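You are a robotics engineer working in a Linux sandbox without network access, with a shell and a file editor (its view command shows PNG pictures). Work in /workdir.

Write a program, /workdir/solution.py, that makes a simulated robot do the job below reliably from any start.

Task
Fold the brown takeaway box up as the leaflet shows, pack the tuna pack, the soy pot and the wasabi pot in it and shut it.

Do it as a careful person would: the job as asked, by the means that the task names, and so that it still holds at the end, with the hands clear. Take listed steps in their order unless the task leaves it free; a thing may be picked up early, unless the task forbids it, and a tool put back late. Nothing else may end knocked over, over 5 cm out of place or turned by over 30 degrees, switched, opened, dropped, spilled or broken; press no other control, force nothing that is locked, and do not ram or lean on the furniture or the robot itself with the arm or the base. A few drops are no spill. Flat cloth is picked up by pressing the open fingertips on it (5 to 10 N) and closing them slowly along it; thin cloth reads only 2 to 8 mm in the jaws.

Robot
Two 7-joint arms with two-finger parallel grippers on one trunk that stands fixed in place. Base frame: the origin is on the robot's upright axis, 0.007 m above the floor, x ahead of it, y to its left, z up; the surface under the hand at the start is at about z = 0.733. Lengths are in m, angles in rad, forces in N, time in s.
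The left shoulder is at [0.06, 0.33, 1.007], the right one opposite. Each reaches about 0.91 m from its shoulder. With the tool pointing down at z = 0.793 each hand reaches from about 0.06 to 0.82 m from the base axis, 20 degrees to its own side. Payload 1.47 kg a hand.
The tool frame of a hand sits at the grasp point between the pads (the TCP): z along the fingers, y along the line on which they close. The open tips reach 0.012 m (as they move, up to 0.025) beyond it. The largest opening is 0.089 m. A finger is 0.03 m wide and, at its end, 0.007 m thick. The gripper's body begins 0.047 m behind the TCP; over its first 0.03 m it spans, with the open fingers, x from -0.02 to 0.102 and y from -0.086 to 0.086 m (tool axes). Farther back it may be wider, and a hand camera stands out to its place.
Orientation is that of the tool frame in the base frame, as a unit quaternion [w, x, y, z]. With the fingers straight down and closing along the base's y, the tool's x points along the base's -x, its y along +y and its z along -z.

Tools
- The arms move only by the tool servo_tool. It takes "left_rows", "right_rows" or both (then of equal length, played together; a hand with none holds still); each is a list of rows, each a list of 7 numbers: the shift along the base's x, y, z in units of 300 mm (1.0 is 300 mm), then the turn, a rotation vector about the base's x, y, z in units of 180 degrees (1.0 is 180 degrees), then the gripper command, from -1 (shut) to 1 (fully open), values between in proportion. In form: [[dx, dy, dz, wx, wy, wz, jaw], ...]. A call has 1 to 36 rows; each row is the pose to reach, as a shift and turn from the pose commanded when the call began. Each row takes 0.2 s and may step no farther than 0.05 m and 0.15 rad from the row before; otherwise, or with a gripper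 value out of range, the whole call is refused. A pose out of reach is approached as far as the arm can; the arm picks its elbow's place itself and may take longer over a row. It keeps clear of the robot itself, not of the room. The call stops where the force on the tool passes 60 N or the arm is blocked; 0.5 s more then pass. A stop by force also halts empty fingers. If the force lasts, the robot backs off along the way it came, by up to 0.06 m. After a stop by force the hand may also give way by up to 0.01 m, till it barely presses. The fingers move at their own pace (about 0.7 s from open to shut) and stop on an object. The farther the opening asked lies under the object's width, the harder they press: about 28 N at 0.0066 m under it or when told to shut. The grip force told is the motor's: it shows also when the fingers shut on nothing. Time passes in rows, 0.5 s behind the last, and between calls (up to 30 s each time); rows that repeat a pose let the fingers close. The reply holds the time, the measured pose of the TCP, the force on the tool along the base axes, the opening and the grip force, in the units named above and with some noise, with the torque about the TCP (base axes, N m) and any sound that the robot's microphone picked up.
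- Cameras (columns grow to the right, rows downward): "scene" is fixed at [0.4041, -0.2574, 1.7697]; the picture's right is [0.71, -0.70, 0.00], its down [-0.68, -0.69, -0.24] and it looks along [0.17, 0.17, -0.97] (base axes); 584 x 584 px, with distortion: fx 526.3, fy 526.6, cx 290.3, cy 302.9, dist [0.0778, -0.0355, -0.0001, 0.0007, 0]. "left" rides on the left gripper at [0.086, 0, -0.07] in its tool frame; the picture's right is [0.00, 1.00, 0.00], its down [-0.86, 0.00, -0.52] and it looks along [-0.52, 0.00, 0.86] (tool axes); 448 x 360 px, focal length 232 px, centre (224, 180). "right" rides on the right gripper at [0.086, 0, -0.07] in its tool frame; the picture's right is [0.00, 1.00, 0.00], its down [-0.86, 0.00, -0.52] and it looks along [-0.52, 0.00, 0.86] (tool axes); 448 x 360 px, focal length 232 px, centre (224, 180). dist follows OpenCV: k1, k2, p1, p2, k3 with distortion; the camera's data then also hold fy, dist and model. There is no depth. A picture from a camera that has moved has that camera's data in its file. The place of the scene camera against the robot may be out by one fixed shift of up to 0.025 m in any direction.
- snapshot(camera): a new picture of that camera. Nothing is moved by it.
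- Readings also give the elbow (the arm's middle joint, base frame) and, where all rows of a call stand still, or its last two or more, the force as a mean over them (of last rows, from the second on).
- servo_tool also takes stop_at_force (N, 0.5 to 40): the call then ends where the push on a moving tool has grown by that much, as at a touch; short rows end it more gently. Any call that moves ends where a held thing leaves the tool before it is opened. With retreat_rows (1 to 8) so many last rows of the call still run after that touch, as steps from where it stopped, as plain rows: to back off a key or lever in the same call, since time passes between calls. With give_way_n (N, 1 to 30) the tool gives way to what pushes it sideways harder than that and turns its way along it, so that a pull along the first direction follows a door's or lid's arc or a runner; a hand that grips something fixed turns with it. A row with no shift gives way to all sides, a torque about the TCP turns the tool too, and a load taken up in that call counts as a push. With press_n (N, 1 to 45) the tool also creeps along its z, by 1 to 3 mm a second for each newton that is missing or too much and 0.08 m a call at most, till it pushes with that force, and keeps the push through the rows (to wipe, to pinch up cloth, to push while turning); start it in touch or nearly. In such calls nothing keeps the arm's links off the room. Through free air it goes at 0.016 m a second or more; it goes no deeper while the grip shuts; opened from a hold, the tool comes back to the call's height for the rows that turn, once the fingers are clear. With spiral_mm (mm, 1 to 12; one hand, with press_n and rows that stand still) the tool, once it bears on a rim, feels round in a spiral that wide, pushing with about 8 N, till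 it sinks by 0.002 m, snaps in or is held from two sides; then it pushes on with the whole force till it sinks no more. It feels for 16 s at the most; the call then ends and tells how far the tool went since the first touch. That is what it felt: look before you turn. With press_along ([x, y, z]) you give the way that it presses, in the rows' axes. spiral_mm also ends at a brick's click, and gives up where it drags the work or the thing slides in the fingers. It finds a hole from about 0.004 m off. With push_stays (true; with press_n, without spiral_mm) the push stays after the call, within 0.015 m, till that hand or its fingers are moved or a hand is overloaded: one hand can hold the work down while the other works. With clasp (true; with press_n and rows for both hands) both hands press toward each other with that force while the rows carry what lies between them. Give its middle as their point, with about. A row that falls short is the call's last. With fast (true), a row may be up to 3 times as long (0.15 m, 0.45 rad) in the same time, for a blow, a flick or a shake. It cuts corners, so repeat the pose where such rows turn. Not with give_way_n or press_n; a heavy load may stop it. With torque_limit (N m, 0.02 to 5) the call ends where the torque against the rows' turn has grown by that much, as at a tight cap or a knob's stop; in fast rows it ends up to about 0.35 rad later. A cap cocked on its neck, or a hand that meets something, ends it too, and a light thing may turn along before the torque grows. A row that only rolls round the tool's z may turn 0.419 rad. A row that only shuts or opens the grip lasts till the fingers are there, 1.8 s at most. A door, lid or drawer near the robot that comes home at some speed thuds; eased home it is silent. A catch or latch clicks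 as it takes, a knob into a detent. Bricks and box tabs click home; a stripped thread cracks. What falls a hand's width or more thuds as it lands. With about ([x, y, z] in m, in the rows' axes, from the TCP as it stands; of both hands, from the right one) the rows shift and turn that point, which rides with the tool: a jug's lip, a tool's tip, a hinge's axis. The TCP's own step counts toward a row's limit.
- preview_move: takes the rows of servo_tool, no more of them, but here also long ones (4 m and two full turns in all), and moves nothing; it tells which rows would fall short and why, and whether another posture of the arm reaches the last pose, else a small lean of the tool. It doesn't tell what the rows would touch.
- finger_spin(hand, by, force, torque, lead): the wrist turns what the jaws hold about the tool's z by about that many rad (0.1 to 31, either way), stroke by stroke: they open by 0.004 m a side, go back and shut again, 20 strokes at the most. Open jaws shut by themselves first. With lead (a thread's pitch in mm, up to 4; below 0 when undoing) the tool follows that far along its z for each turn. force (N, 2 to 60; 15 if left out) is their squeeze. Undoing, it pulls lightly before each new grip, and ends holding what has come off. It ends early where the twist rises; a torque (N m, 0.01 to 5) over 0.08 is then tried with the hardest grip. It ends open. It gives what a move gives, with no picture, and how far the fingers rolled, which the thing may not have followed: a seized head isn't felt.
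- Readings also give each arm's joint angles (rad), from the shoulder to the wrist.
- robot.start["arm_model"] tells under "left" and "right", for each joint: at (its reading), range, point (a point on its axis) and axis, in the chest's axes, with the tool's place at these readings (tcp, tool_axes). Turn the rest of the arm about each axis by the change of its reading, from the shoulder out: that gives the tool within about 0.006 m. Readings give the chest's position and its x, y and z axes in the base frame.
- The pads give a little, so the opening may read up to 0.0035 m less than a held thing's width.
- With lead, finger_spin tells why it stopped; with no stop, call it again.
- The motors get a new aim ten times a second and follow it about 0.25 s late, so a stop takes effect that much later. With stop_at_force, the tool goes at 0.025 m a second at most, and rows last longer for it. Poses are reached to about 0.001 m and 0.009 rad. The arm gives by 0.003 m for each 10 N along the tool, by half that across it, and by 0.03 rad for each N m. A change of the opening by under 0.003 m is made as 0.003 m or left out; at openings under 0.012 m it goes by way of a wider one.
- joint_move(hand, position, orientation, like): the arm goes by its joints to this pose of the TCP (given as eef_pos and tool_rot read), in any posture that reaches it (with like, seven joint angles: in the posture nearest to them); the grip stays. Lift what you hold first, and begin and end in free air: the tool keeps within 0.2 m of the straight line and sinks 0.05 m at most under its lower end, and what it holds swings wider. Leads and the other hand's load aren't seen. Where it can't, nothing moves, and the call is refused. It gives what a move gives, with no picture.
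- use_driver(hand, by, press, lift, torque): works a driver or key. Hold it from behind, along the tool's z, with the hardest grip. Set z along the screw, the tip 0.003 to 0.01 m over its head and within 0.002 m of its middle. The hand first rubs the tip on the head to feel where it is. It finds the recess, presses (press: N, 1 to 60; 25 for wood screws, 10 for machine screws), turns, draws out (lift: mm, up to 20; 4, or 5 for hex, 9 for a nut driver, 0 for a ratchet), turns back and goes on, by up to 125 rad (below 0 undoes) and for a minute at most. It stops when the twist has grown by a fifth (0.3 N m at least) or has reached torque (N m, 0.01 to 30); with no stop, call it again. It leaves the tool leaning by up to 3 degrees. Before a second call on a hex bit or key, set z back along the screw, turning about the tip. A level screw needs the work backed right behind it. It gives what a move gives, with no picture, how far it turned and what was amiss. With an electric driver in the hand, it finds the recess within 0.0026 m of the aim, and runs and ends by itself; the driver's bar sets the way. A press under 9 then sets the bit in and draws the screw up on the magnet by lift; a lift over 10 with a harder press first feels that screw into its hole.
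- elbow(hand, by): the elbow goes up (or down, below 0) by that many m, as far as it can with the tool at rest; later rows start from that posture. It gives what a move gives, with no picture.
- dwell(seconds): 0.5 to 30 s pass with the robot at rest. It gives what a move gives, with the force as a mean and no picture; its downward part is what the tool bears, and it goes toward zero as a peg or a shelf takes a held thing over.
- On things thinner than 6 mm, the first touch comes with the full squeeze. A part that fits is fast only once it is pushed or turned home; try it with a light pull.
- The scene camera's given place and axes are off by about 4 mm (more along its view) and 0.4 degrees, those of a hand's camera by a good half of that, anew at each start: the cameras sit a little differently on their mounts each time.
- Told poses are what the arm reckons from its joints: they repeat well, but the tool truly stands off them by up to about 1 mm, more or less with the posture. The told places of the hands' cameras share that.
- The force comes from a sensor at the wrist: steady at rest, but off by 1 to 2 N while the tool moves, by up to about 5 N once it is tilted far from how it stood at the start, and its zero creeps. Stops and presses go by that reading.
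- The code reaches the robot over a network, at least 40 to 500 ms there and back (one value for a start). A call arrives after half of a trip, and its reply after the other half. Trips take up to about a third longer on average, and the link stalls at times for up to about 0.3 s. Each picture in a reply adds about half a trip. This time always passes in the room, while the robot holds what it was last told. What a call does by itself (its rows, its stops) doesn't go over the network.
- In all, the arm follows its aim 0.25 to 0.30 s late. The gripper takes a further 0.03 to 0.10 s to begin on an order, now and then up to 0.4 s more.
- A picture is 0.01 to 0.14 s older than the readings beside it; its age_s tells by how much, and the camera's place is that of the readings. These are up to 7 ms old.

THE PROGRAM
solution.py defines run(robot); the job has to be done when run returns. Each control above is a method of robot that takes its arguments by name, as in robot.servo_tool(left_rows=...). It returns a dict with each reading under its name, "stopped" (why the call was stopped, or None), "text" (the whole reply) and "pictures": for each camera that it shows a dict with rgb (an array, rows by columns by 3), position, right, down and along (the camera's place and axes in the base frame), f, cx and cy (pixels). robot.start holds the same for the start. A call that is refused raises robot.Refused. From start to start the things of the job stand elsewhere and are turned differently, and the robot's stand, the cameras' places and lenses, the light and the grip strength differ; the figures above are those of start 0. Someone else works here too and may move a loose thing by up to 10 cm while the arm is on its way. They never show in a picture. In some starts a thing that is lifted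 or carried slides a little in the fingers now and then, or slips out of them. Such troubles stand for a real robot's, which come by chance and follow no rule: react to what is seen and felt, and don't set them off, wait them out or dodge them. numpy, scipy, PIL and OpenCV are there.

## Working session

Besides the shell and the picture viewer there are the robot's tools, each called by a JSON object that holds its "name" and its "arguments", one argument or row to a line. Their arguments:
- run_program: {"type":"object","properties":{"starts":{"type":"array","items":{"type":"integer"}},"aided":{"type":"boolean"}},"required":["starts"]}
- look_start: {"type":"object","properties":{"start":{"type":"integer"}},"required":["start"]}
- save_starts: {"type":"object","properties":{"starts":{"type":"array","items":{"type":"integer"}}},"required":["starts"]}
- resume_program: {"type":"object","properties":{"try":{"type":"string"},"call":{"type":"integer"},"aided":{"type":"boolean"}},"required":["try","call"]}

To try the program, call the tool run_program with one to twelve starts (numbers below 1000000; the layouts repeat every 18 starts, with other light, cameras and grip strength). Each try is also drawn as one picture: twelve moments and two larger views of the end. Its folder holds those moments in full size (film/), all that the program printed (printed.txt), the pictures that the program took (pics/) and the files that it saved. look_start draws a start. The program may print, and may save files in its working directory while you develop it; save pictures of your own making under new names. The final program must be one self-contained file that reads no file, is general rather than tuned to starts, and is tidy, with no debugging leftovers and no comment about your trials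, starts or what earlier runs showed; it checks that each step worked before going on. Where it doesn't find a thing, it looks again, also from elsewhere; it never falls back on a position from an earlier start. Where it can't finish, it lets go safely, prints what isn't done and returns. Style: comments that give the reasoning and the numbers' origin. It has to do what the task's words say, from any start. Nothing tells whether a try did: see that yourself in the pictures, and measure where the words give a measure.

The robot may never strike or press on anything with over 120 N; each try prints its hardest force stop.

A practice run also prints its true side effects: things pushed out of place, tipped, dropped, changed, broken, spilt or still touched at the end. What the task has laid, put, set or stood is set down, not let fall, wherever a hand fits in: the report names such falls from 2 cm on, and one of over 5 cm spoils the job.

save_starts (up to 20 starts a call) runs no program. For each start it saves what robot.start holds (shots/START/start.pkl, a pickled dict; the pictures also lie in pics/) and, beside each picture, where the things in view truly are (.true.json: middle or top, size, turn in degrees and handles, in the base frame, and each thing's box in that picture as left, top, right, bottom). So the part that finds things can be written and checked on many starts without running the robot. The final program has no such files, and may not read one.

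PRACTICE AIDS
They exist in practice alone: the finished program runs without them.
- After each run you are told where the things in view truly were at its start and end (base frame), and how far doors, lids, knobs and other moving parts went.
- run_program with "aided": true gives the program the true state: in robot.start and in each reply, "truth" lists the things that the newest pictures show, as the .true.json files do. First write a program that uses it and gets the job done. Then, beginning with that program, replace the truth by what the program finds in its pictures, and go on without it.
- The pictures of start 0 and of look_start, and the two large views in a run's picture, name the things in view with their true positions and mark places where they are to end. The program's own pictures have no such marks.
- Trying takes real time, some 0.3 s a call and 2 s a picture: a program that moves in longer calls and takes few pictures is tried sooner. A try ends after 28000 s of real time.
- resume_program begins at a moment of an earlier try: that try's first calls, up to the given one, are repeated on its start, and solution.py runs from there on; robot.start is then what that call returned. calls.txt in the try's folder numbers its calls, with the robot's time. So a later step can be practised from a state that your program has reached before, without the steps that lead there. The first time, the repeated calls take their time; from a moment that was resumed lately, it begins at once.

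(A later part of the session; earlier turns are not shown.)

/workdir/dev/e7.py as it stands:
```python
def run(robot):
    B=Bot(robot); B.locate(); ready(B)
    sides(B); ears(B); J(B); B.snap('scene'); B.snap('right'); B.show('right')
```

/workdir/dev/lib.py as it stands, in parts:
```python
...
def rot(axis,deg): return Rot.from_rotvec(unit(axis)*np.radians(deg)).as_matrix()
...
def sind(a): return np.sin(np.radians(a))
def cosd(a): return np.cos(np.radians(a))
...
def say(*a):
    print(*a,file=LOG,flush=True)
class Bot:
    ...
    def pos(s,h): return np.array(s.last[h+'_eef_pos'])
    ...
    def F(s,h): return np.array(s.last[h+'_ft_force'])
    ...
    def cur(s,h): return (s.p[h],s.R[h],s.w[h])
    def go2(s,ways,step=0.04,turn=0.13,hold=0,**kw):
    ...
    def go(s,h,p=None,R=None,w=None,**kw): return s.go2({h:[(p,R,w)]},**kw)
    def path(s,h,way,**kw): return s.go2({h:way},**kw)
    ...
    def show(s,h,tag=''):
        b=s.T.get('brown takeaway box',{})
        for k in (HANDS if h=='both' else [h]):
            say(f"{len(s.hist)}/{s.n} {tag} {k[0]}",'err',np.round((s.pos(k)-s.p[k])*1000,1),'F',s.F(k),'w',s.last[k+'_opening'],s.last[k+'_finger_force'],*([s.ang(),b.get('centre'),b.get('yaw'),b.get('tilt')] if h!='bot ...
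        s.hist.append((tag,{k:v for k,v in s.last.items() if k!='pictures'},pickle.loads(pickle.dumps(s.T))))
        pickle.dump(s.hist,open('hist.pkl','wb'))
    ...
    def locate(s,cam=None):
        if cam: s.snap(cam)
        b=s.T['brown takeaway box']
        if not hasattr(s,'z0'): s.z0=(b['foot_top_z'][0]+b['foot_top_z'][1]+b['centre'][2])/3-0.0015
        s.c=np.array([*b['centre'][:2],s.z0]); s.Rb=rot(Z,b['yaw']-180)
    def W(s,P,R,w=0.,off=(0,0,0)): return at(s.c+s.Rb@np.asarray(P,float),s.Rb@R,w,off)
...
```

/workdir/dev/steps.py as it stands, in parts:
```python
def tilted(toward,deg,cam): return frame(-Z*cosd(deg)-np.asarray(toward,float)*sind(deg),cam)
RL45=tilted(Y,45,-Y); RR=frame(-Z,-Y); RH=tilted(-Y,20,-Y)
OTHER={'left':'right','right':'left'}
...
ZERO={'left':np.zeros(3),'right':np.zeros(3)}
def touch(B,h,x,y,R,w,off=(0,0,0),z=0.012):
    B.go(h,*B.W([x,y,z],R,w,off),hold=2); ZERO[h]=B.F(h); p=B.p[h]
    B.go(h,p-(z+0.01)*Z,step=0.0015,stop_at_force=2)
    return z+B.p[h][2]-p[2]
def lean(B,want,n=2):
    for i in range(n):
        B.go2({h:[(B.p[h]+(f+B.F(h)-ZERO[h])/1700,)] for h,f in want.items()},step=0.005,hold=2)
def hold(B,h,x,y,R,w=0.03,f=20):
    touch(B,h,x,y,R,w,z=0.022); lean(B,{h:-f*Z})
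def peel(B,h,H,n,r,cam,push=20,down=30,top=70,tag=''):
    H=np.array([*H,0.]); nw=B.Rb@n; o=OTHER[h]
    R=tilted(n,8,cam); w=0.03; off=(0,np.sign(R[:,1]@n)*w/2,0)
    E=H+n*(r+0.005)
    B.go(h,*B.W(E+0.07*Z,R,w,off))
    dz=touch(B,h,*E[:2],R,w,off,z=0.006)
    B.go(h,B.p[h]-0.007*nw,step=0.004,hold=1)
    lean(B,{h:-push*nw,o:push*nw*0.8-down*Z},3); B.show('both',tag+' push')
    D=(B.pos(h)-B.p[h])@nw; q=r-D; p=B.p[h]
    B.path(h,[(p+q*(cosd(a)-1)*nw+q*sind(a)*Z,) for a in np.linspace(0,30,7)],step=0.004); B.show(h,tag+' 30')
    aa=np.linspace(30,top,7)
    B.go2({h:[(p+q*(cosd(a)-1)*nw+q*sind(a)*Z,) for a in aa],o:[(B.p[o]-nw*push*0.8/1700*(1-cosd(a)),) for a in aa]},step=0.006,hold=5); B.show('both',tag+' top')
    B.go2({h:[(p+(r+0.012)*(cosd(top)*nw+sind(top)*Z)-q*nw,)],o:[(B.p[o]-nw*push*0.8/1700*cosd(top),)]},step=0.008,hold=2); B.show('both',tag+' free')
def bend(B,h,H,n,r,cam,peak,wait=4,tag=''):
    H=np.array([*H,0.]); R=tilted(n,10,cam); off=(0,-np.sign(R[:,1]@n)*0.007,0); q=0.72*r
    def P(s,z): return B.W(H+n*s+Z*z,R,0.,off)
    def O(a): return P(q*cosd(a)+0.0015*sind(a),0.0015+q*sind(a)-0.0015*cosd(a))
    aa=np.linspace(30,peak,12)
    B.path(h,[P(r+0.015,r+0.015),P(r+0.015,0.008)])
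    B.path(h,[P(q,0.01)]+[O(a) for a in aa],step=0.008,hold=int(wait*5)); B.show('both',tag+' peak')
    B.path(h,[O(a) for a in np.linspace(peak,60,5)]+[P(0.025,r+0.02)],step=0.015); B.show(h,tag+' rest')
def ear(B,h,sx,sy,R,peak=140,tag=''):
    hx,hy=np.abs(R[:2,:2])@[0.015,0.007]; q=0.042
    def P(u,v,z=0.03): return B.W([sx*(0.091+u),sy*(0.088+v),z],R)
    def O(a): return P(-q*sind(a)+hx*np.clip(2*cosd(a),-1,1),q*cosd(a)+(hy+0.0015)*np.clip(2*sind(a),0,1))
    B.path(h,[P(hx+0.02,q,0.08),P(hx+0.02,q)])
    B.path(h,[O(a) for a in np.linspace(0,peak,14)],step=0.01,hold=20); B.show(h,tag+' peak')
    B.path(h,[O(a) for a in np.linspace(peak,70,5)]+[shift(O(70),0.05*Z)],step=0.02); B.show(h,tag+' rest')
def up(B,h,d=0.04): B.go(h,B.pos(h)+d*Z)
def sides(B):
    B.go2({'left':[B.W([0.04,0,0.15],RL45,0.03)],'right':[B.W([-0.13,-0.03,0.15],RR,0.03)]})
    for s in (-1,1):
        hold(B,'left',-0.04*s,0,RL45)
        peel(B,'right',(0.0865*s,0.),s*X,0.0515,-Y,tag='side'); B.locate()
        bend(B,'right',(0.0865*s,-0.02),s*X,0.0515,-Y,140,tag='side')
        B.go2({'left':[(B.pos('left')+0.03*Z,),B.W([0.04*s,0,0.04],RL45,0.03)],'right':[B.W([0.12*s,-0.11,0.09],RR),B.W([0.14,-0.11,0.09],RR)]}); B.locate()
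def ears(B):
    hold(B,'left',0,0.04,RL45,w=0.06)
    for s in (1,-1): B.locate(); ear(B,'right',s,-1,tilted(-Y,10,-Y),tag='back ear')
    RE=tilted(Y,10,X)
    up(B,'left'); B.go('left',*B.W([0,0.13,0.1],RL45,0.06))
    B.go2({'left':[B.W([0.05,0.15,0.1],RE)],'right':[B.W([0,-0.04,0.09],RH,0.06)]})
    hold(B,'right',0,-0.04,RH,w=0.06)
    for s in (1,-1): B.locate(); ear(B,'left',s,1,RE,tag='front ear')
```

{"name": "run_program", "arguments": {
  "starts": [1,64],
  "aided": true
}}

```text
start 1: the program ran to its end; ended at 341 s after 203 calls; force stops 0; side effects: none; picture: runs/022_start1/film.png
truly, at the start (base frame, m): brown takeaway box middle [0.523, -0.13, 0.746], turned 177.0 degrees; tuna pack middle [0.501, 0.191, 0.758], turned 39.0 degrees; brown takeaway box inside top [0.523, -0.132, 0.747], turned 177.0 degrees; soy pot middle [0.457, 0.244, 0.759], turned 39.0 degrees; wasabi pot middle [0.412, 0.3, 0.759], turned 39.0 degrees; grinder nut middle [0.415, 0.442, 0.911], turned -87.0 degrees; grinder head middle [0.415, 0.442, 0.88], turned -87.0 degrees; brown takeaway box right side middle [0.411, -0.125, 0.746], turned to 0.0 degrees (shut 90.0, open 0.0); grinder barrel middle [0.415, 0.442, 0.816], turned -87.0 degrees; brown takeaway box right back ear middle [0.406, -0.241, 0.746], turned to 0.1 degrees (shut 90.0, open 0.0); brown takeaway box back wall middle [0.518, -0.247, 0.746], turned to 0.0 degrees (shut 90.0, open 0.0); brown takeaway box right front ear middle [0.417, -0.007, 0.746], turned to -0.0 degrees (shut 90.0, open 0.0); order tray middle [0.457, 0.244, 0.748], turned 39.0 degrees; brown takeaway box front wall middle [0.529, -0.013, 0.746], turned to 0.1 degrees (shut 90.0, open 0.0); grinder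 foot middle [0.415, 0.442, 0.828], turned -87.0 degrees; brown takeaway box wall top middle [0.531, 0.016, 0.746], turned to 0.0 degrees (shut 90.0, open 0.0)
truly, at the end (base frame, m): brown takeaway box middle [0.5, -0.138, 0.746], turned 176.0 degrees; tuna pack middle [0.501, 0.191, 0.758], turned 39.0 degrees; brown takeaway box inside top [0.5, -0.14, 0.748], turned 176.0 degrees; soy pot middle [0.457, 0.244, 0.759], turned 39.0 degrees; wasabi pot middle [0.412, 0.3, 0.759], turned 39.0 degrees; brown takeaway box left side middle [0.612, -0.146, 0.746], turned to 0.0 degrees (shut 90.0, open 0.0); brown takeaway box right side middle [0.388, -0.13, 0.746], turned to 0.8 degrees (shut 90.0, open 0.0); brown takeaway box front wall middle [0.509, -0.021, 0.746], turned to 0.0 degrees (shut 90.0, open 0.0); brown takeaway box left back ear middle [0.603, -0.263, 0.746], turned to 0.0 degrees (shut 90.0, open 0.0); brown takeaway box left front ear middle [0.62, -0.029, 0.746], turned to 0.0 degrees (shut 90.0, open 0.0); brown takeaway box back wall middle [0.492, -0.255, 0.746], turned to -0.0 degrees (shut 90.0, open 0.0); brown takeaway box right front ear middle [0.397, -0.013, 0.746], turned to -0.0 degrees (shut 90.0, open 0.0); brown takeaway box right back ear middle [0.38, -0.247, 0.746], turned to 0.0 degrees (shut 90.0, open 0.0); brown takeaway box wall top middle [0.511, 0.008, 0.746], turned to -0.0 degrees (shut 90.0, open 0.0); brown takeaway box inner wall middle [0.513, 0.036, 0.746], turned to -0.0 degrees (shut 90.0, open 0.0); box leaflet middle [0.802, 0.043, 0.877], turned -87.0 degrees
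truly, parts that move: brown takeaway box right side turns from 90 (shut) to 0 (open) degrees: 0 at the start, 0 to 0.8 on the way, 0.8 at the end; brown takeaway box right back ear turns from 90 (shut) to 0 (open) degrees: 0.1 at the start, 0 to 0.1 on the way, 0 at the end; brown takeaway box back wall turns from 90 (shut) to 0 (open) degrees: 0 at the start, 0 to 0.2 on the way, -0 at the end; brown takeaway box right front ear turns from 90 (shut) to 0 (open) degrees: -0 at the start, -0 to -0 on the way, -0 at the end; brown takeaway box front wall turns from 90 (shut) to 0 (open) degrees: 0.1 at the start, 0 to 0.1 on the way, 0 at the end; brown takeaway box wall top turns from 90 (shut) to 0 (open) degrees: 0 at the start, 0 to 0 on the way, -0 at the end; brown takeaway box right lid wing turns from 90 (shut) to 0 (open) degrees: 0 at the start, 0 to 0 on the way, 0 at the end; brown takeaway box lid turns from 90 (shut) to 0 (open) degrees: -0 at the start, -0 to -0 on the way, -0 at the end

start 64: the program ran to its end; ended at 293 s after 185 calls; force stops 0; side effects: none; picture: runs/022_start64/film.png
truly, at the start (base frame, m): brown takeaway box middle [0.492, -0.196, 0.746], turned -180.0 degrees; tuna pack middle [0.492, 0.07, 0.759], turned 14.0 degrees; brown takeaway box inside top [0.492, -0.198, 0.747], turned -180.0 degrees; soy pot middle [0.476, 0.136, 0.759], turned 14.0 degrees; wasabi pot middle [0.459, 0.204, 0.759], turned 14.0 degrees; brown takeaway box back wall middle [0.493, -0.314, 0.746], turned to 0.0 degrees (shut 90.0, open 0.0); brown takeaway box left back ear middle [0.605, -0.313, 0.746], turned to 0.1 degrees (shut 90.0, open 0.0); brown takeaway box right back ear middle [0.381, -0.313, 0.746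], turned to 0.1 degrees (shut 90.0, open 0.0); brown takeaway box left side middle [0.605, -0.196, 0.746], turned to 0.0 degrees (shut 90.0, open 0.0); brown takeaway box right side middle [0.38, -0.196, 0.746], turned to 0.0 degrees (shut 90.0, open 0.0); brown takeaway box lid middle [0.493, -0.426, 0.746], turned to -0.0 degrees (shut 90.0, open 0.0); grinder nut middle [0.461, 0.352, 0.902], turned -87.0 degrees; brown takeaway box left lid wing middle [0.595, -0.429, 0.746], turned to 0.0 degrees (shut 90.0, open 0.0); brown takeaway box right lid wing middle [0.391, -0.429, 0.746], turned to 0.0 degrees (shut 90.0, open 0.0); grinder head middle [0.461, 0.352, 0.873], turned -87.0 degrees; brown takeaway box front wall middle [0.492, -0.079, 0.746], turned to 0.1 degrees (shut 90.0, open 0.0)
truly, at the end (base frame, m): brown takeaway box middle [0.469, -0.2, 0.746], turned -180.0 degrees; tuna pack middle [0.492, 0.07, 0.759], turned 14.0 degrees; brown takeaway box inside top [0.469, -0.202, 0.747], turned -180.0 degrees; soy pot middle [0.476, 0.136, 0.759], turned 14.0 degrees; wasabi pot middle [0.459, 0.204, 0.759], turned 14.0 degrees; brown takeaway box left side middle [0.582, -0.2, 0.746], turned to 0.7 degrees (shut 90.0, open 0.0); brown takeaway box right side middle [0.357, -0.201, 0.746], turned to 0.5 degrees (shut 90.0, open 0.0); brown takeaway box left back ear middle [0.582, -0.317, 0.746], turned to 0.0 degrees (shut 90.0, open 0.0); brown takeaway box left front ear middle [0.581, -0.083, 0.746], turned to 0.0 degrees (shut 90.0, open 0.0); brown takeaway box front wall middle [0.469, -0.083, 0.746], turned to 0.0 degrees (shut 90.0, open 0.0); brown takeaway box back wall middle [0.47, -0.318, 0.746], turned to 0.0 degrees (shut 90.0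, open 0.0); brown takeaway box right front ear middle [0.357, -0.083, 0.746], turned to 0.1 degrees (shut 90.0, open 0.0); brown takeaway box wall top middle [0.469, -0.054, 0.746], turned to -0.0 degrees (shut 90.0, open 0.0); brown takeaway box inner wall middle [0.469, -0.026, 0.746], turned to -0.0 degrees (shut 90.0, open 0.0); brown takeaway box left lid wing middle [0.572, -0.433, 0.746], turned to 0.0 degrees (shut 90.0, open 0.0); brown takeaway box lid middle [0.47, -0.43, 0.746], turned to -0.0 degrees (shut 90.0, open 0.0)
truly, parts that move: brown takeaway box back wall turns from 90 (shut) to 0 (open) degrees: 0 at the start, 0 to 0.2 on the way, 0 at the end; brown takeaway box left back ear turns from 90 (shut) to 0 (open) degrees: 0.1 at the start, 0 to 0.1 on the way, 0 at the end; brown takeaway box right back ear turns from 90 (shut) to 0 (open) degrees: 0.1 at the start, 0 to 0.1 on the way, 0 at the end; brown takeaway box left side turns from 90 (shut) to 0 (open) degrees: 0 at the start, 0 to 9.3 on the way, 0.7 at the end; brown takeaway box right side turns from 90 (shut) to 0 (open) degrees: 0 at the start, 0 to 0.6 on the way, 0.5 at the end; brown takeaway box lid turns from 90 (shut) to 0 (open) degrees: -0 at the start, -0 to -0 on the way, -0 at the end; brown takeaway box left lid wing turns from 90 (shut) to 0 (open) degrees: 0 at the start, 0 to 0 on the way, 0 at the end; brown takeaway box right lid wing turns from 90 (shut) to 0 (open) degrees: 0 at the start, 0 to 0 on the way, 0 at the end
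```

```bash
cd /workdir && ./L
```

```text
runs/022_start1
pad8 0.004 dz 1.4 Ft 0.7 [-7.7  0.1 -0.2] slid 0 [ 3.3 -0.1  1.2] 2:-0.9/3.8 3:-1.2/4.1 4:-1.5/3.7 1:-0.1/-0.1
pad8 0.011 dz 1.4 Ft 0.8 [-9.7 -0.8 -0.4] slid -3 [10.2 -0.7  0.4] 9:-1.6/10.4 11:-1.7/10.4 11:-2.0/8.8 12:-2.1/9.2
pad3 0.004 dz 1.0 Ft 0.7 [-5.9  0.1 -0.4] slid 0 [ 4.2  0.  -0.2] 4:-1.7/5.2 5:-1.7/5.2 5:-1.9/4.4 0:-0.2/-0.1
pad3 0.011 dz 1.1 Ft 0.1 [-9.8 -1.6 -0.6] slid -4 [ 9.6 -0.7  0. ] 8:-1.6/8.5 10:-2.0/8.7 10:-2.0/8.6 11:-2.2/8.9
back0 0.004 dz 0.4 Ft 0.4 [-6.7  0.2  0.1] slid 0 [5.  0.2 0.6] 1:-0.5/5.1 2:-0.6/5.2 -0:0.4/-0.2
back0 0.011 dz 0.7 Ft 0.3 [-10.1  -1.1   0.1] slid -3 [ 9.8 -0.6  0.9] 8:-1.7/9.1 10:-1.7/9.4 10:-1.8/8.9 0:0.3/0.2
back+4 0.004 dz 1.2 Ft 0.7 [-7.6  0.8  1.8] slid 0 [ 1.8 -0.2  3.8] -0:2.6/1.3 -0:2.0/0.5
back+4 0.011 dz 1.0 Ft 0.6 [-11.8   0.9   2.5] slid 0 [ 3.1 -0.4  6.9] -0:5.0/2.3 -0:4.0/2.0 -0:2.5/0.9
back-4 0.004 dz 0.2 Ft 0.5 [-5.9  0.1  0.1] slid 0 [3.9 0.4 0.9] 4:-1.2/4.5 5:-1.7/4.8 5:-1.6/4.9 0:-0.1/0.1
back-4 0.011 dz 0.1 Ft 0.6 [-9.3 -1.4  0.1] slid -2 [10.6 -0.5  0.8] 9:-1.7/10.0 10:-1.9/9.6 10:-1.9/8.7 0:-0.1/0.2
narrow 0.004 dz 0.5 Ft 0.4 [-5.9  0.4  0.2] slid -1 [ 4.8 -0.2  0.9] 1:-0.1/4.9 2:-0.7/4.7 2:-1.0/3.9 1:0.1/-0.1
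narrow 0.011 dz 0.4 Ft 0.4 [-9.8 -0.8  0.2] slid -4 [10.5 -0.4  0.3] 9:-2.3/8.9 10:-2.3/8.8 11:-2.6/8.9 12:-2.6/9.0
runs/022_start64
pad8 0.004 dz 0.7 Ft 0.0 [-6.2 -0.2  0. ] slid 0 [ 4.2 -0.8  0.9] 3:-0.8/4.6 4:-1.3/4.3 5:-1.2/4.7 1:0.2/-0.2
pad8 0.011 dz 0.6 Ft 0.2 [-11.   -0.4  -0.4] slid -4 [8.2 0.1 1.4] 7:-1.2/8.3 8:-1.6/7.2 8:-1.6/7.1 -0:0.1/0.1
pad3 0.004 dz 0.2 Ft 0.7 [-6.1 -0.4 -0.5] slid 0 [3.8 1.  1.1] 2:-0.7/3.5 3:-0.9/3.6 4:-0.9/3.7 1:0.0/0.0
pad3 0.011 dz -0.0 Ft 0.8 [-10.6  -0.1  -0.7] slid -3 [8.2 0.1 0.3] 7:-1.4/9.2 9:-2.0/8.1 9:-1.8/8.0 -0:-0.3/0.1
back0 0.004 dz -0.1 Ft 0.2 [-6.7 -0.4  0.1] slid 0 [ 3.2 -0.2  1.7] 1:-0.7/5.1 2:-0.9/4.2 -0:0.9/-0.1
back0 0.011 dz -0.0 Ft 0.5 [-9.1 -1.5 -0.1] slid -2 [9.7 0.  0.2] 6:-1.2/10.0 8:-1.4/10.1 9:-1.4/9.9 -0:-0.1/0.1
back+4 0.004 dz 0.5 Ft 0.2 [-8.   0.3 -0.1] slid 0 [0.8 0.  2.5] -0:3.6/-0.6
back+4 0.011 dz 0.7 Ft 0.2 [-12.   -0.2   2.1] slid 0 [ 2.3 -0.4  7.2] -0:5.8/1.9 -0:4.6/1.5 -0:2.5/0.7
back-4 0.004 dz -0.5 Ft 0.3 [-7.2 -0.1  0. ] slid 0 [3.2 0.1 1.8] 0:0.1/4.8 2:-0.7/4.1 3:-1.0/4.1 0:-0.1/0.3
back-4 0.011 dz -0.3 Ft 0.2 [-10.8  -1.9  -0.2] slid -4 [ 7.4 -0.5  2.1] 4:-0.8/8.2 6:-1.2/7.8 7:-1.5/7.7 0:-0.1/-0.1
narrow 0.004 dz 2.7 Ft -0.1 [-7.6  0.6  0. ] slid 0 [0.7 0.  3.2] -0:0.3/-0.2
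narrow 0.011 dz -0.2 Ft 0.3 [-10.3  -1.2   0.3] slid -3 [ 9.  -0.1  1.1] 2:-0.3/7.3 3:-1.0/6.8 5:-1.1/6.6 1:0.3/-0.2
```

```bash
cd /workdir
python3 - <<'EOF'
s=open('dev/steps.py').read()
a=s.index('def peel'); b=s.index('def bend')
s=s[:a]+'''def turn(pose,H,axis,deg,roll=1.):
    return (H+rot(axis,deg)@(pose[0]-H),rot(axis,deg*roll)@pose[1],pose[2])
def peel(B,h,H,n,r,cam,push=8,top=50,wait=2,tag=''):
    H=np.array([*H,0.]); nw=B.Rb@n; o=OTHER[h]
    R=tilted(n,4.5,cam); w=0.05; off=(0,np.sign(R[:,1]@n)*w/2,0)
    E=H+n*(r+0.005)
    B.go(h,*B.W(E+0.07*Z,R,w,off))
    dz=touch(B,h,*E[:2],R,w,off,z=0.006)
    B.go(h,B.p[h]-0.007*nw-0.001*Z,step=0.004,hold=1); keep=B.cur(o)
    lean(B,{h:-push*nw-1.5*Z,o:push*nw*0.7-22*Z},3); B.show('both',tag+' push')
    D=(B.pos(h)-B.p[h])@nw; q=r-D; p=B.p[h]
    def A(a): return (p+q*(cosd(a)-1)*nw+q*sind(a)*Z,)
    B.path(h,[A(a) for a in np.linspace(0,top,12)],step=0.03,hold=wait*5); B.show('both',tag+' top')
    B.path(h,[A(a) for a in np.linspace(top,top*0.4,4)],step=0.03);
    B.go2({h:[(B.p[h]+0.025*nw,)],o:[keep]},step=0.008,hold=1); B.show(h,tag+' free')
'''+s[b:]
a=s.index('def sides'); b=s.index('def ears')
s=s[:a]+'''def sides(B):
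    RS=rot(Z,30)@RL45
    B.go2({'left':[B.W([-0.108,0,0.15],RS,0.0)],'right':[B.W([0.13,-0.03,0.15],RR,0.05)]})
    hold(B,'left',-0.108,0,RS,w=0.)
    peel(B,'right',(-0.0865,0.),X,0.2245,-Y,tag='cross')
    B.go('left',B.pos('left')+0.03*Z,step=0.01); B.go('right',B.p['right']-0.12*Y+0.03*Z); B.locate()
    B.path('left',[B.W([-0.1,0,0.06],RS),B.W([0.04,0,0.04],RL45,0.03)])
    B.go('right',*B.W([-0.15,-0.12,0.1],RR))
    hold(B,'left',0.04,0,RL45); B.locate()
    bend(B,'right',(-0.0865,-0.02),-X,0.0515,-Y,140,tag='near side')
    B.go2({'left':[(B.pos('left')+0.03*Z,),B.W([0.04,0.03,0.09],RL45,0.05)],'right':[B.W([-0.12,-0.12,0.09],RR),B.W([0.11,-0.12,0.09],RR)]}); B.locate()
    RP=rot(Y,-15)@tilted(Y,25,-Y)
    B.path('left',[B.W([-0.105,0.01,0.08],RP,0.05)])
    hold(B,'right',0.108,0,RR,w=0.); B.locate()
    B.path('left',[B.W([-0.093,0,0.025],RP,0.04)]); B.go('left',w=0.,hold=4); B.show('left','pinch')
    H=B.c+B.Rb@[0.0865,0,0.0015]; g=B.cur('left')
    B.path('left',[turn(g,H,B.Rb@Y,a,0.4) for a in np.linspace(0,50,10)],hold=10); B.show('both','swing')
    B.path('left',[turn(g,H,B.Rb@Y,a,0.4) for a in np.linspace(50,25,4)]);
    B.go2({'left':[turn(g,H,B.Rb@Y,a,0.4) for a in np.linspace(25,0,5)],'right':[(B.pos('right')+z*Z,) for z in np.linspace(0,0.03,5)]}); B.show('both','down')
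    B.go('left',w=0.04,hold=3); B.locate()
    B.go2({'left':[B.W([-0.105,0.01,0.08],RP,0.04),B.W([-0.04,0,0.07],RL45,0.03)],'right':[B.W([0.14,-0.02,0.07],RR)]})
    hold(B,'left',-0.04,0,RL45); B.locate()
    bend(B,'right',(0.0865,-0.02),X,0.0515,-Y,140,tag='far side')
    up(B,'left',0.03); B.locate()
'''+s[b:]
open('dev/steps.py','w').write(s)
EOF
cat dev/lib.py dev/steps.py dev/e7.py > solution.py
```

```text
(no output)
```

{"name": "run_program", "arguments": {
  "starts": [1],
  "aided": true
}}

```text
start 1: the program crashed; ended at 89 s after 38 calls; force stops 0; side effects: takeaway left side is still touched; picture: runs/023_start1/film.png
truly, at the start (base frame, m): brown takeaway box middle [0.523, -0.13, 0.746], turned 177.0 degrees; tuna pack middle [0.501, 0.191, 0.758], turned 39.0 degrees; brown takeaway box inside top [0.523, -0.132, 0.747], turned 177.0 degrees; soy pot middle [0.457, 0.244, 0.759], turned 39.0 degrees; wasabi pot middle [0.412, 0.3, 0.759], turned 39.0 degrees; grinder nut middle [0.415, 0.442, 0.911], turned -87.0 degrees; grinder head middle [0.415, 0.442, 0.88], turned -87.0 degrees; brown takeaway box right side middle [0.411, -0.125, 0.746], turned to 0.0 degrees (shut 90.0, open 0.0); grinder barrel middle [0.415, 0.442, 0.816], turned -87.0 degrees; brown takeaway box right back ear middle [0.406, -0.241, 0.746], turned to 0.1 degrees (shut 90.0, open 0.0); brown takeaway box back wall middle [0.518, -0.247, 0.746], turned to 0.0 degrees (shut 90.0, open 0.0); brown takeaway box right front ear middle [0.417, -0.007, 0.746], turned to -0.0 degrees (shut 90.0, open 0.0); order tray middle [0.457, 0.244, 0.748], turned 39.0 degrees; brown takeaway box front wall middle [0.529, -0.013, 0.746], turned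 to 0.1 degrees (shut 90.0, open 0.0); grinder foot middle [0.415, 0.442, 0.828], turned -87.0 degrees; brown takeaway box wall top middle [0.531, 0.016, 0.746], turned to 0.0 degrees (shut 90.0, open 0.0)
truly, at the end (base frame, m): brown takeaway box middle [0.531, -0.13, 0.746], turned 178.0 degrees; tuna pack middle [0.501, 0.191, 0.758], turned 39.0 degrees; brown takeaway box inside top [0.53, -0.132, 0.747], turned 178.0 degrees; soy pot middle [0.457, 0.244, 0.759], turned 39.0 degrees; wasabi pot middle [0.412, 0.3, 0.759], turned 39.0 degrees; brown takeaway box left side middle [0.643, -0.135, 0.746], turned to -0.0 degrees (shut 90.0, open 0.0); brown takeaway box left front ear middle [0.647, -0.017, 0.746], turned to 0.2 degrees (shut 90.0, open 0.0); brown takeaway box left back ear middle [0.638, -0.251, 0.746], turned to 0.6 degrees (shut 90.0, open 0.0); brown takeaway box front wall middle [0.535, -0.013, 0.746], turned to 0.2 degrees (shut 90.0, open 0.0); brown takeaway box back wall middle [0.526, -0.248, 0.746], turned to 0.3 degrees (shut 90.0, open 0.0); brown takeaway box right side middle [0.419, -0.126, 0.752], turned to 14.2 degrees (shut 90.0, open 0.0); brown takeaway box wall top middle [0.536, 0.016, 0.746], turned to -0.0 degrees (shut 90.0, open 0.0); brown takeaway box right front ear middle [0.424, -0.009, 0.752], turned to 0.1 degrees (shut 90.0, open 0.0); brown takeaway box inner wall middle [0.537, 0.044, 0.746], turned to -0.0 degrees (shut 90.0, open 0.0); brown takeaway box right back ear middle [0.415, -0.243, 0.752], turned to 0.1 degrees (shut 90.0, open 0.0); brown takeaway box left lid wing middle [0.623, -0.367, 0.746], turned to -0.0 degrees (shut 90.0, open 0.0)
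truly, parts that move: brown takeaway box right side turns from 90 (shut) to 0 (open) degrees: 0 at the start, 0 to 14.2 on the way, 14.2 at the end; brown takeaway box right back ear turns from 90 (shut) to 0 (open) degrees: 0.1 at the start, 0.1 to 0.1 on the way, 0.1 at the end; brown takeaway box back wall turns from 90 (shut) to 0 (open) degrees: 0 at the start, 0 to 0.3 on the way, 0.3 at the end; brown takeaway box right front ear turns from 90 (shut) to 0 (open) degrees: -0 at the start, -0 to 0.1 on the way, 0.1 at the end; brown takeaway box front wall turns from 90 (shut) to 0 (open) degrees: 0.1 at the start, 0.1 to 0.4 on the way, 0.2 at the end; brown takeaway box wall top turns from 90 (shut) to 0 (open) degrees: 0 at the start, 0 to 0 on the way, -0 at the end; brown takeaway box right lid wing turns from 90 (shut) to 0 (open) degrees: 0 at the start, 0 to 1.5 on the way, 1.4 at the end; brown takeaway box lid turns from 90 (shut) to 0 (open) degrees: -0 at the start, -0.4 to -0 on the way, -0.4 at the end
Traceback (most recent call last):
  File "solution.py", line 199, in run
    sides(B); ears(B); J(B); B.snap('scene'); B.snap('right'); B.show('right')
    ~~~~~^^^
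  File "solution.py", line 181, in sides
    B.path('left',[turn(g,H,B.Rb@Y,a,0.4) for a in np.linspace(0,50,10)],hold=10); B.show('both','swing')
    ~~~~~~^^^^^^^^^^^^^^^^^^^^^^^^^^^^^^^^^^^^^^^^^^^^^^^^^^^^^^^^^^^^^^^^^^^^^^^
  File "solution.py", line 94, in path
    def path(s,h,way,**kw): return s.go2({h:way},**kw)
                                   ~~~~~^^^^^^^^^^^^^^
  File "solution.py", line 92, in go2
    return s.play(out,**kw)
           ~~~~~~^^^^^^^^^^
  File "solution.py", line 69, in play
    if short: say({h:s.last[h+'_joint angles'] for h in HANDS}); raise SystemError('short')
                                                                 ^^^^^^^^^^^^^^^^^^^^^^^^^^
SystemError: short
```

```bash
cd /workdir && ./L
```

```text
runs/023_start1
0/14 cross push l err [ 2.8 -9.1 24.4] F [-5.8  1.3 24.2] w 0.0 22.1
0/14 cross push r err [ 2.5 -0.9  2.5] F [ 6.4 -0.6  2.6] w 0.0517 3.0  [0.523, -0.13, 0.746] 177.0 0
1/15 cross top l err [ 3.4 -9.1 24.4] F [-4.4 -0.1 23.3] w 0.0 22.0
1/15 cross top r err [0.  0.5 0. ] F [0.1 0.  0. ] w 0.0504 0.0 rs=3 [0.524, -0.131, 0.75] 177.0 3
2/17 cross free r err [ 0.  -0.  -0.3] F [-0.2 -0.1  0. ] w 0.0504 0.1 rs=3 [0.524, -0.131, 0.75] 177.0 3
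3/28 near side peak l err [ 5.7 -1.5 13.8] F [ 2.8  0.6 19. ] w 0.0309 2.3
3/28 near side peak r err [ 0.  -0.  -0.4] F [-0.3  0.4 -0.3] w 0.0 21.6 rs=14 [0.532, -0.131, 0.746] 178.0 0
4/29 near side rest r err [-0.   0.6  0.1] F [ 0.   0.4 -0.3] w 0.0 21.4 rs=14 [0.532, -0.131, 0.746] 178.0 0
5/37 pinch l err [-0.1 -0.7  0.2] F [-0.3 -0.1  1.4] w 0.0 20.9 rs=14 [0.531, -0.13, 0.746] 178.0 0
   ! 38 ['left hand out of reach, approached as far as the arm can: row 9 (row 9: the arm would meet the other arm; short by 0.017 m and 0.035 rad)']
{'left': [0.967, 0.463, -0.312, 1.74, 0.703, 0.806, -1.36], 'right': [0.154, 0.717, 0.213, 1.621, -0.195, 0.806, 2.059]}
```

```bash
cd /workdir && python3 - <<'EOF'
s=open('dev/steps.py').read()
a=s.index('def peel'); b=s.index('def ear(')
s=s[:a]+'''def peel(B,h,H,n,r,cam,push=9,top=56,wait=3,tag=''):
    H=np.array([*H,0.]); nw=B.Rb@n; o=OTHER[h]
    R=tilted(n,0,cam); w=0.; off=(0,-np.sign(R[:,1]@n)*0.007,0)
    E=H+n*(r+0.005)
    B.go(h,*B.W(E+0.07*Z,R,w,off))
    dz=touch(B,h,*E[:2],R,w,off,z=0.006)
    B.go(h,B.p[h]-0.007*nw-0.0015*Z,step=0.004,hold=1); keep=B.cur(o)
    lean(B,{h:-push*nw-2*Z,o:push*nw*0.6-22*Z},2); B.show('both',tag+' push')
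    q=r-(B.pos(h)-B.p[h])@nw; C=B.p[h]-q*nw; out=[]
    def e(a): return cosd(a)*nw+sind(a)*Z
    for a in np.linspace(0,top,8)[1:]:
        B.go(h,C+q*e(a),step=0.015,hold=1); F=B.F(h)-ZERO[h]
        out.append('%.0f:%.1f/%.1f'%(a,-F@e(a+90),F@e(a)))
        if F@e(a)<1: break
        q-=(push-F@e(a))/1700
    say(tag,*out); B.show('both',tag+' top')
    B.go(h,C+q*e(a),hold=wait*5); B.show(h,tag+' held')
    B.path(h,[(C+q*e(b),) for b in np.linspace(a,a*0.4,4)],step=0.03)
    B.go2({h:[(B.p[h]+0.025*nw,)],o:[keep]},step=0.008,hold=1); B.show(h,tag+' free')
def bend(B,h,H,n,r,cam,peak,wait=4,tag=''):
    H=np.array([*H,0.]); R=tilted(n,10,cam); off=(0,-np.sign(R[:,1]@n)*0.007,0); q=0.75*r
    def P(s,z): return B.W(H+n*s+Z*z,R,0.,off)
    def O(a): return P(q*cosd(a)+0.0015*sind(a),0.0015+q*sind(a)-0.0015*cosd(a))
    aa=np.linspace(7,peak,14)
    B.path(h,[P(r+0.015,r+0.015),P(r+0.015,0.005)])
    B.path(h,[O(a) for a in aa],step=0.008,hold=int(wait*5)); B.show('both',tag+' peak')
    B.path(h,[O(a) for a in np.linspace(peak,60,5)]+[P(0.025,r+0.02)],step=0.015); B.show(h,tag+' rest')
'''+s[b:]
s=s.replace("hold(B,'right',0.108,0,RR,w=0.)","hold(B,'right',0.108,-0.04,tilted(-Y,20,-Y),w=0.)").replace("[-0.105,0.01,0.08]","[-0.105,0.055,0.08]").replace("[-0.093,0,0.025]","[-0.093,0.03,0.025]").replace("RP=rot(Y,-15)@tilted(Y,25,-Y)","RP=rot(Y,-15)@tilted(Y,30,-Y)")
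open('dev/steps.py','w').write(s)
EOF
cat dev/lib.py dev/steps.py dev/e7.py > solution.py
```

```text
(no output)
```

{"name": "run_program", "arguments": {
  "starts": [1],
  "aided": true
}}

```text
start 1: the program ran to its end; ended at 196 s after 80 calls; force stops 0; side effects: takeaway is still touched; picture: runs/024_start1/film.png
truly, at the start (base frame, m): brown takeaway box middle [0.523, -0.13, 0.746], turned 177.0 degrees; tuna pack middle [0.501, 0.191, 0.758], turned 39.0 degrees; brown takeaway box inside top [0.523, -0.132, 0.747], turned 177.0 degrees; soy pot middle [0.457, 0.244, 0.759], turned 39.0 degrees; wasabi pot middle [0.412, 0.3, 0.759], turned 39.0 degrees; grinder nut middle [0.415, 0.442, 0.911], turned -87.0 degrees; grinder head middle [0.415, 0.442, 0.88], turned -87.0 degrees; brown takeaway box right side middle [0.411, -0.125, 0.746], turned to 0.0 degrees (shut 90.0, open 0.0); grinder barrel middle [0.415, 0.442, 0.816], turned -87.0 degrees; brown takeaway box right back ear middle [0.406, -0.241, 0.746], turned to 0.1 degrees (shut 90.0, open 0.0); brown takeaway box back wall middle [0.518, -0.247, 0.746], turned to 0.0 degrees (shut 90.0, open 0.0); brown takeaway box right front ear middle [0.417, -0.007, 0.746], turned to -0.0 degrees (shut 90.0, open 0.0); order tray middle [0.457, 0.244, 0.748], turned 39.0 degrees; brown takeaway box front wall middle [0.529, -0.013, 0.746], turned to 0.1 degrees (shut 90.0, open 0.0); grinder foot middle [0.415, 0.442, 0.828], turned -87.0 degrees; brown takeaway box wall top middle [0.531, 0.016, 0.746], turned to 0.0 degrees (shut 90.0, open 0.0)
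truly, at the end (base frame, m): brown takeaway box middle [0.524, -0.129, 0.746], turned 177.0 degrees; tuna pack middle [0.501, 0.191, 0.758], turned 39.0 degrees; brown takeaway box inside top [0.524, -0.131, 0.747], turned 177.0 degrees; soy pot middle [0.457, 0.244, 0.759], turned 39.0 degrees; wasabi pot middle [0.412, 0.3, 0.759], turned 39.0 degrees; brown takeaway box back wall middle [0.519, -0.246, 0.746], turned to 0.0 degrees (shut 90.0, open 0.0); brown takeaway box right front ear middle [0.417, -0.007, 0.746], turned to 0.0 degrees (shut 90.0, open 0.0); brown takeaway box front wall middle [0.529, -0.012, 0.746], turned to 0.4 degrees (shut 90.0, open 0.0); brown takeaway box wall top middle [0.53, 0.017, 0.746], turned to -0.0 degrees (shut 90.0, open 0.0); brown takeaway box right side middle [0.412, -0.124, 0.746], turned to 0.0 degrees (shut 90.0, open 0.0); brown takeaway box left side middle [0.636, -0.134, 0.746], turned to 0.0 degrees (shut 90.0, open 0.0); brown takeaway box inner wall middle [0.531, 0.045, 0.747], turned to -0.0 degrees (shut 90.0, open 0.0); brown takeaway box right back ear middle [0.407, -0.241, 0.746], turned to 0.1 degrees (shut 90.0, open 0.0); brown takeaway box left back ear middle [0.63, -0.251, 0.746], turned to 0.0 degrees (shut 90.0, open 0.0); brown takeaway box lid middle [0.514, -0.358, 0.746], turned to -0.0 degrees (shut 90.0, open 0.0); brown takeaway box left front ear middle [0.641, -0.017, 0.746], turned to 0.0 degrees (shut 90.0, open 0.0)
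truly, parts that move: brown takeaway box right side turns from 90 (shut) to 0 (open) degrees: 0 at the start, 0 to 0.1 on the way, 0 at the end; brown takeaway box right back ear turns from 90 (shut) to 0 (open) degrees: 0.1 at the start, 0.1 to 0.1 on the way, 0.1 at the end; brown takeaway box back wall turns from 90 (shut) to 0 (open) degrees: 0 at the start, 0 to 0.1 on the way, 0 at the end; brown takeaway box right front ear turns from 90 (shut) to 0 (open) degrees: -0 at the start, -0 to -0 on the way, 0 at the end; brown takeaway box front wall turns from 90 (shut) to 0 (open) degrees: 0.1 at the start, 0.1 to 0.5 on the way, 0.4 at the end; brown takeaway box wall top turns from 90 (shut) to 0 (open) degrees: 0 at the start, 0 to 0 on the way, -0 at the end; brown takeaway box right lid wing turns from 90 (shut) to 0 (open) degrees: 0 at the start, 0 to 0.3 on the way, 0.3 at the end; brown takeaway box lid turns from 90 (shut) to 0 (open) degrees: -0 at the start, -0 to -0 on the way, -0 at the end
```

```bash
cd /workdir && ./L
```

```text
runs/024_start1
0/13 cross push l err [ 2.8 -8.6 23.7] F [-5.   1.  22.3] w 0.0 22.1
0/13 cross push r err [ 4.5 -1.4  2.2] F [ 8.3 -0.3  0.7] w 0.0 23.0  [0.523, -0.13, 0.746] 177.0 0
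cross 8:-0.2/-0.2
1/14 cross top l err [ 2.8 -8.6 23.7] F [-5.2  1.  22.3] w 0.0 22.3
1/14 cross top r err [-0.2 -0.  -0.2] F [-0.2  0.   0. ] w 0.0 22.6  [0.523, -0.13, 0.746] 177.0 0
2/15 cross held r err [-0.1 -0.1 -0.1] F [-0.1  0.   0. ] w 0.0 22.7  [0.523, -0.13, 0.746] 177.0 0
3/17 cross free r err [ 0.4 -0.3  0. ] F [-0.3  0.1 -0.1] w 0.0 23.0  [0.523, -0.13, 0.746] 177.0 0
4/28 near side peak l err [ 3.4 -1.6 14. ] F [-1.3  1.1 20.3] w 0.0309 1.3
4/28 near side peak r err [ 0.6  0.1 -1.2] F [-0.2  0.3 -0.1] w 0.0 22.5  [0.524, -0.131, 0.746] 177.0 0
5/29 near side rest r err [ 0.2 -0.2 -0.7] F [-0.3  0.3 -0.3] w 0.0 22.5  [0.524, -0.131, 0.746] 177.0 0
6/37 pinch l err [0.4 1.2 0.1] F [-0.1 -0.1  1.7] w 0.0 22.8  [0.523, -0.13, 0.746] 177.0 0
7/38 swing l err [-0.2  0.9  0. ] F [0.4 0.2 1.6] w 0.0 22.9
7/38 swing r err [ 4.8  1.  11.8] F [-0.1  0.5 16.5] w 0.0 22.1  [0.523, -0.13, 0.746] 177.0 0
8/40 down l err [1.  0.4 0.4] F [-0.4 -0.3  1.8] w 0.0 22.9
8/40 down r err [-1.3  0.   0.2] F [-0.1  0.2  0. ] w 0.0 22.8  [0.523, -0.13, 0.746] 177.0 0
9/50 far side peak l err [ 2.9 -3.5 12.2] F [ 0.5  0.8 22.3] w 0.0309 2.2
9/50 far side peak r err [-0.4  0.2  0.8] F [-0.1  0.   0.1] w 0.0 22.7  [0.524, -0.13, 0.746] 177.0 0
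10/51 far side rest r err [-0.2  0.2  0.5] F [ 0.  -0.1 -0.2] w 0.0 22.6  [0.524, -0.13, 0.746] 177.0 0
11/58 back ear peak r err [-0.4 -0.1  0.4] F [-0.1  0.2  0. ] w 0.0 23.2  [0.524, -0.13, 0.746] 177.0 0
12/59 back ear rest r err [-0.4  0.   0.9] F [-0.1  0.1 -0.1] w 0.0 22.8  [0.524, -0.13, 0.746] 177.0 0
13/61 back ear peak r err [-0.3  0.   0.2] F [0.  0.2 0. ] w 0.0 23.1  [0.524, -0.13, 0.746] 177.0 0
14/62 back ear rest r err [-0.5  0.   0.7] F [ 0.   0.1 -0.1] w 0.0 22.7  [0.524, -0.13, 0.746] 177.0 0
15/73 front ear peak l err [-0.9  0.3  1. ] F [0.  0.2 0.6] w 0.0 22.4  [0.523, -0.129, 0.746] 177.0 0
16/74 front ear rest l err [-0.6  0.1  1. ] F [0.2 0.3 0.5] w 0.0 22.8  [0.524, -0.129, 0.746] 177.0 0
17/77 front ear peak l err [-1.   0.   0.7] F [0.3 0.4 0.5] w 0.0 23.3  [0.524, -0.129, 0.746] 177.0 0
18/78 front ear rest l err [-0.7 -0.   0.5] F [0.4 0.3 0.4] w 0.0 23.2  [0.524, -0.129, 0.746] 177.0 0
{'left': [1.061, 0.323, -0.433, 2.049, 0.421, 0.744, 0.3], 'right': [-0.089, 0.372, 0.328, 2.258, 0.489, 0.478, 1.4]}
19/80  r err [3.8 1.3 9.8] F [-2.5  0.4 18.7] w 0.0611 5.7  [0.524, -0.129, 0.746] 177.0 0
```

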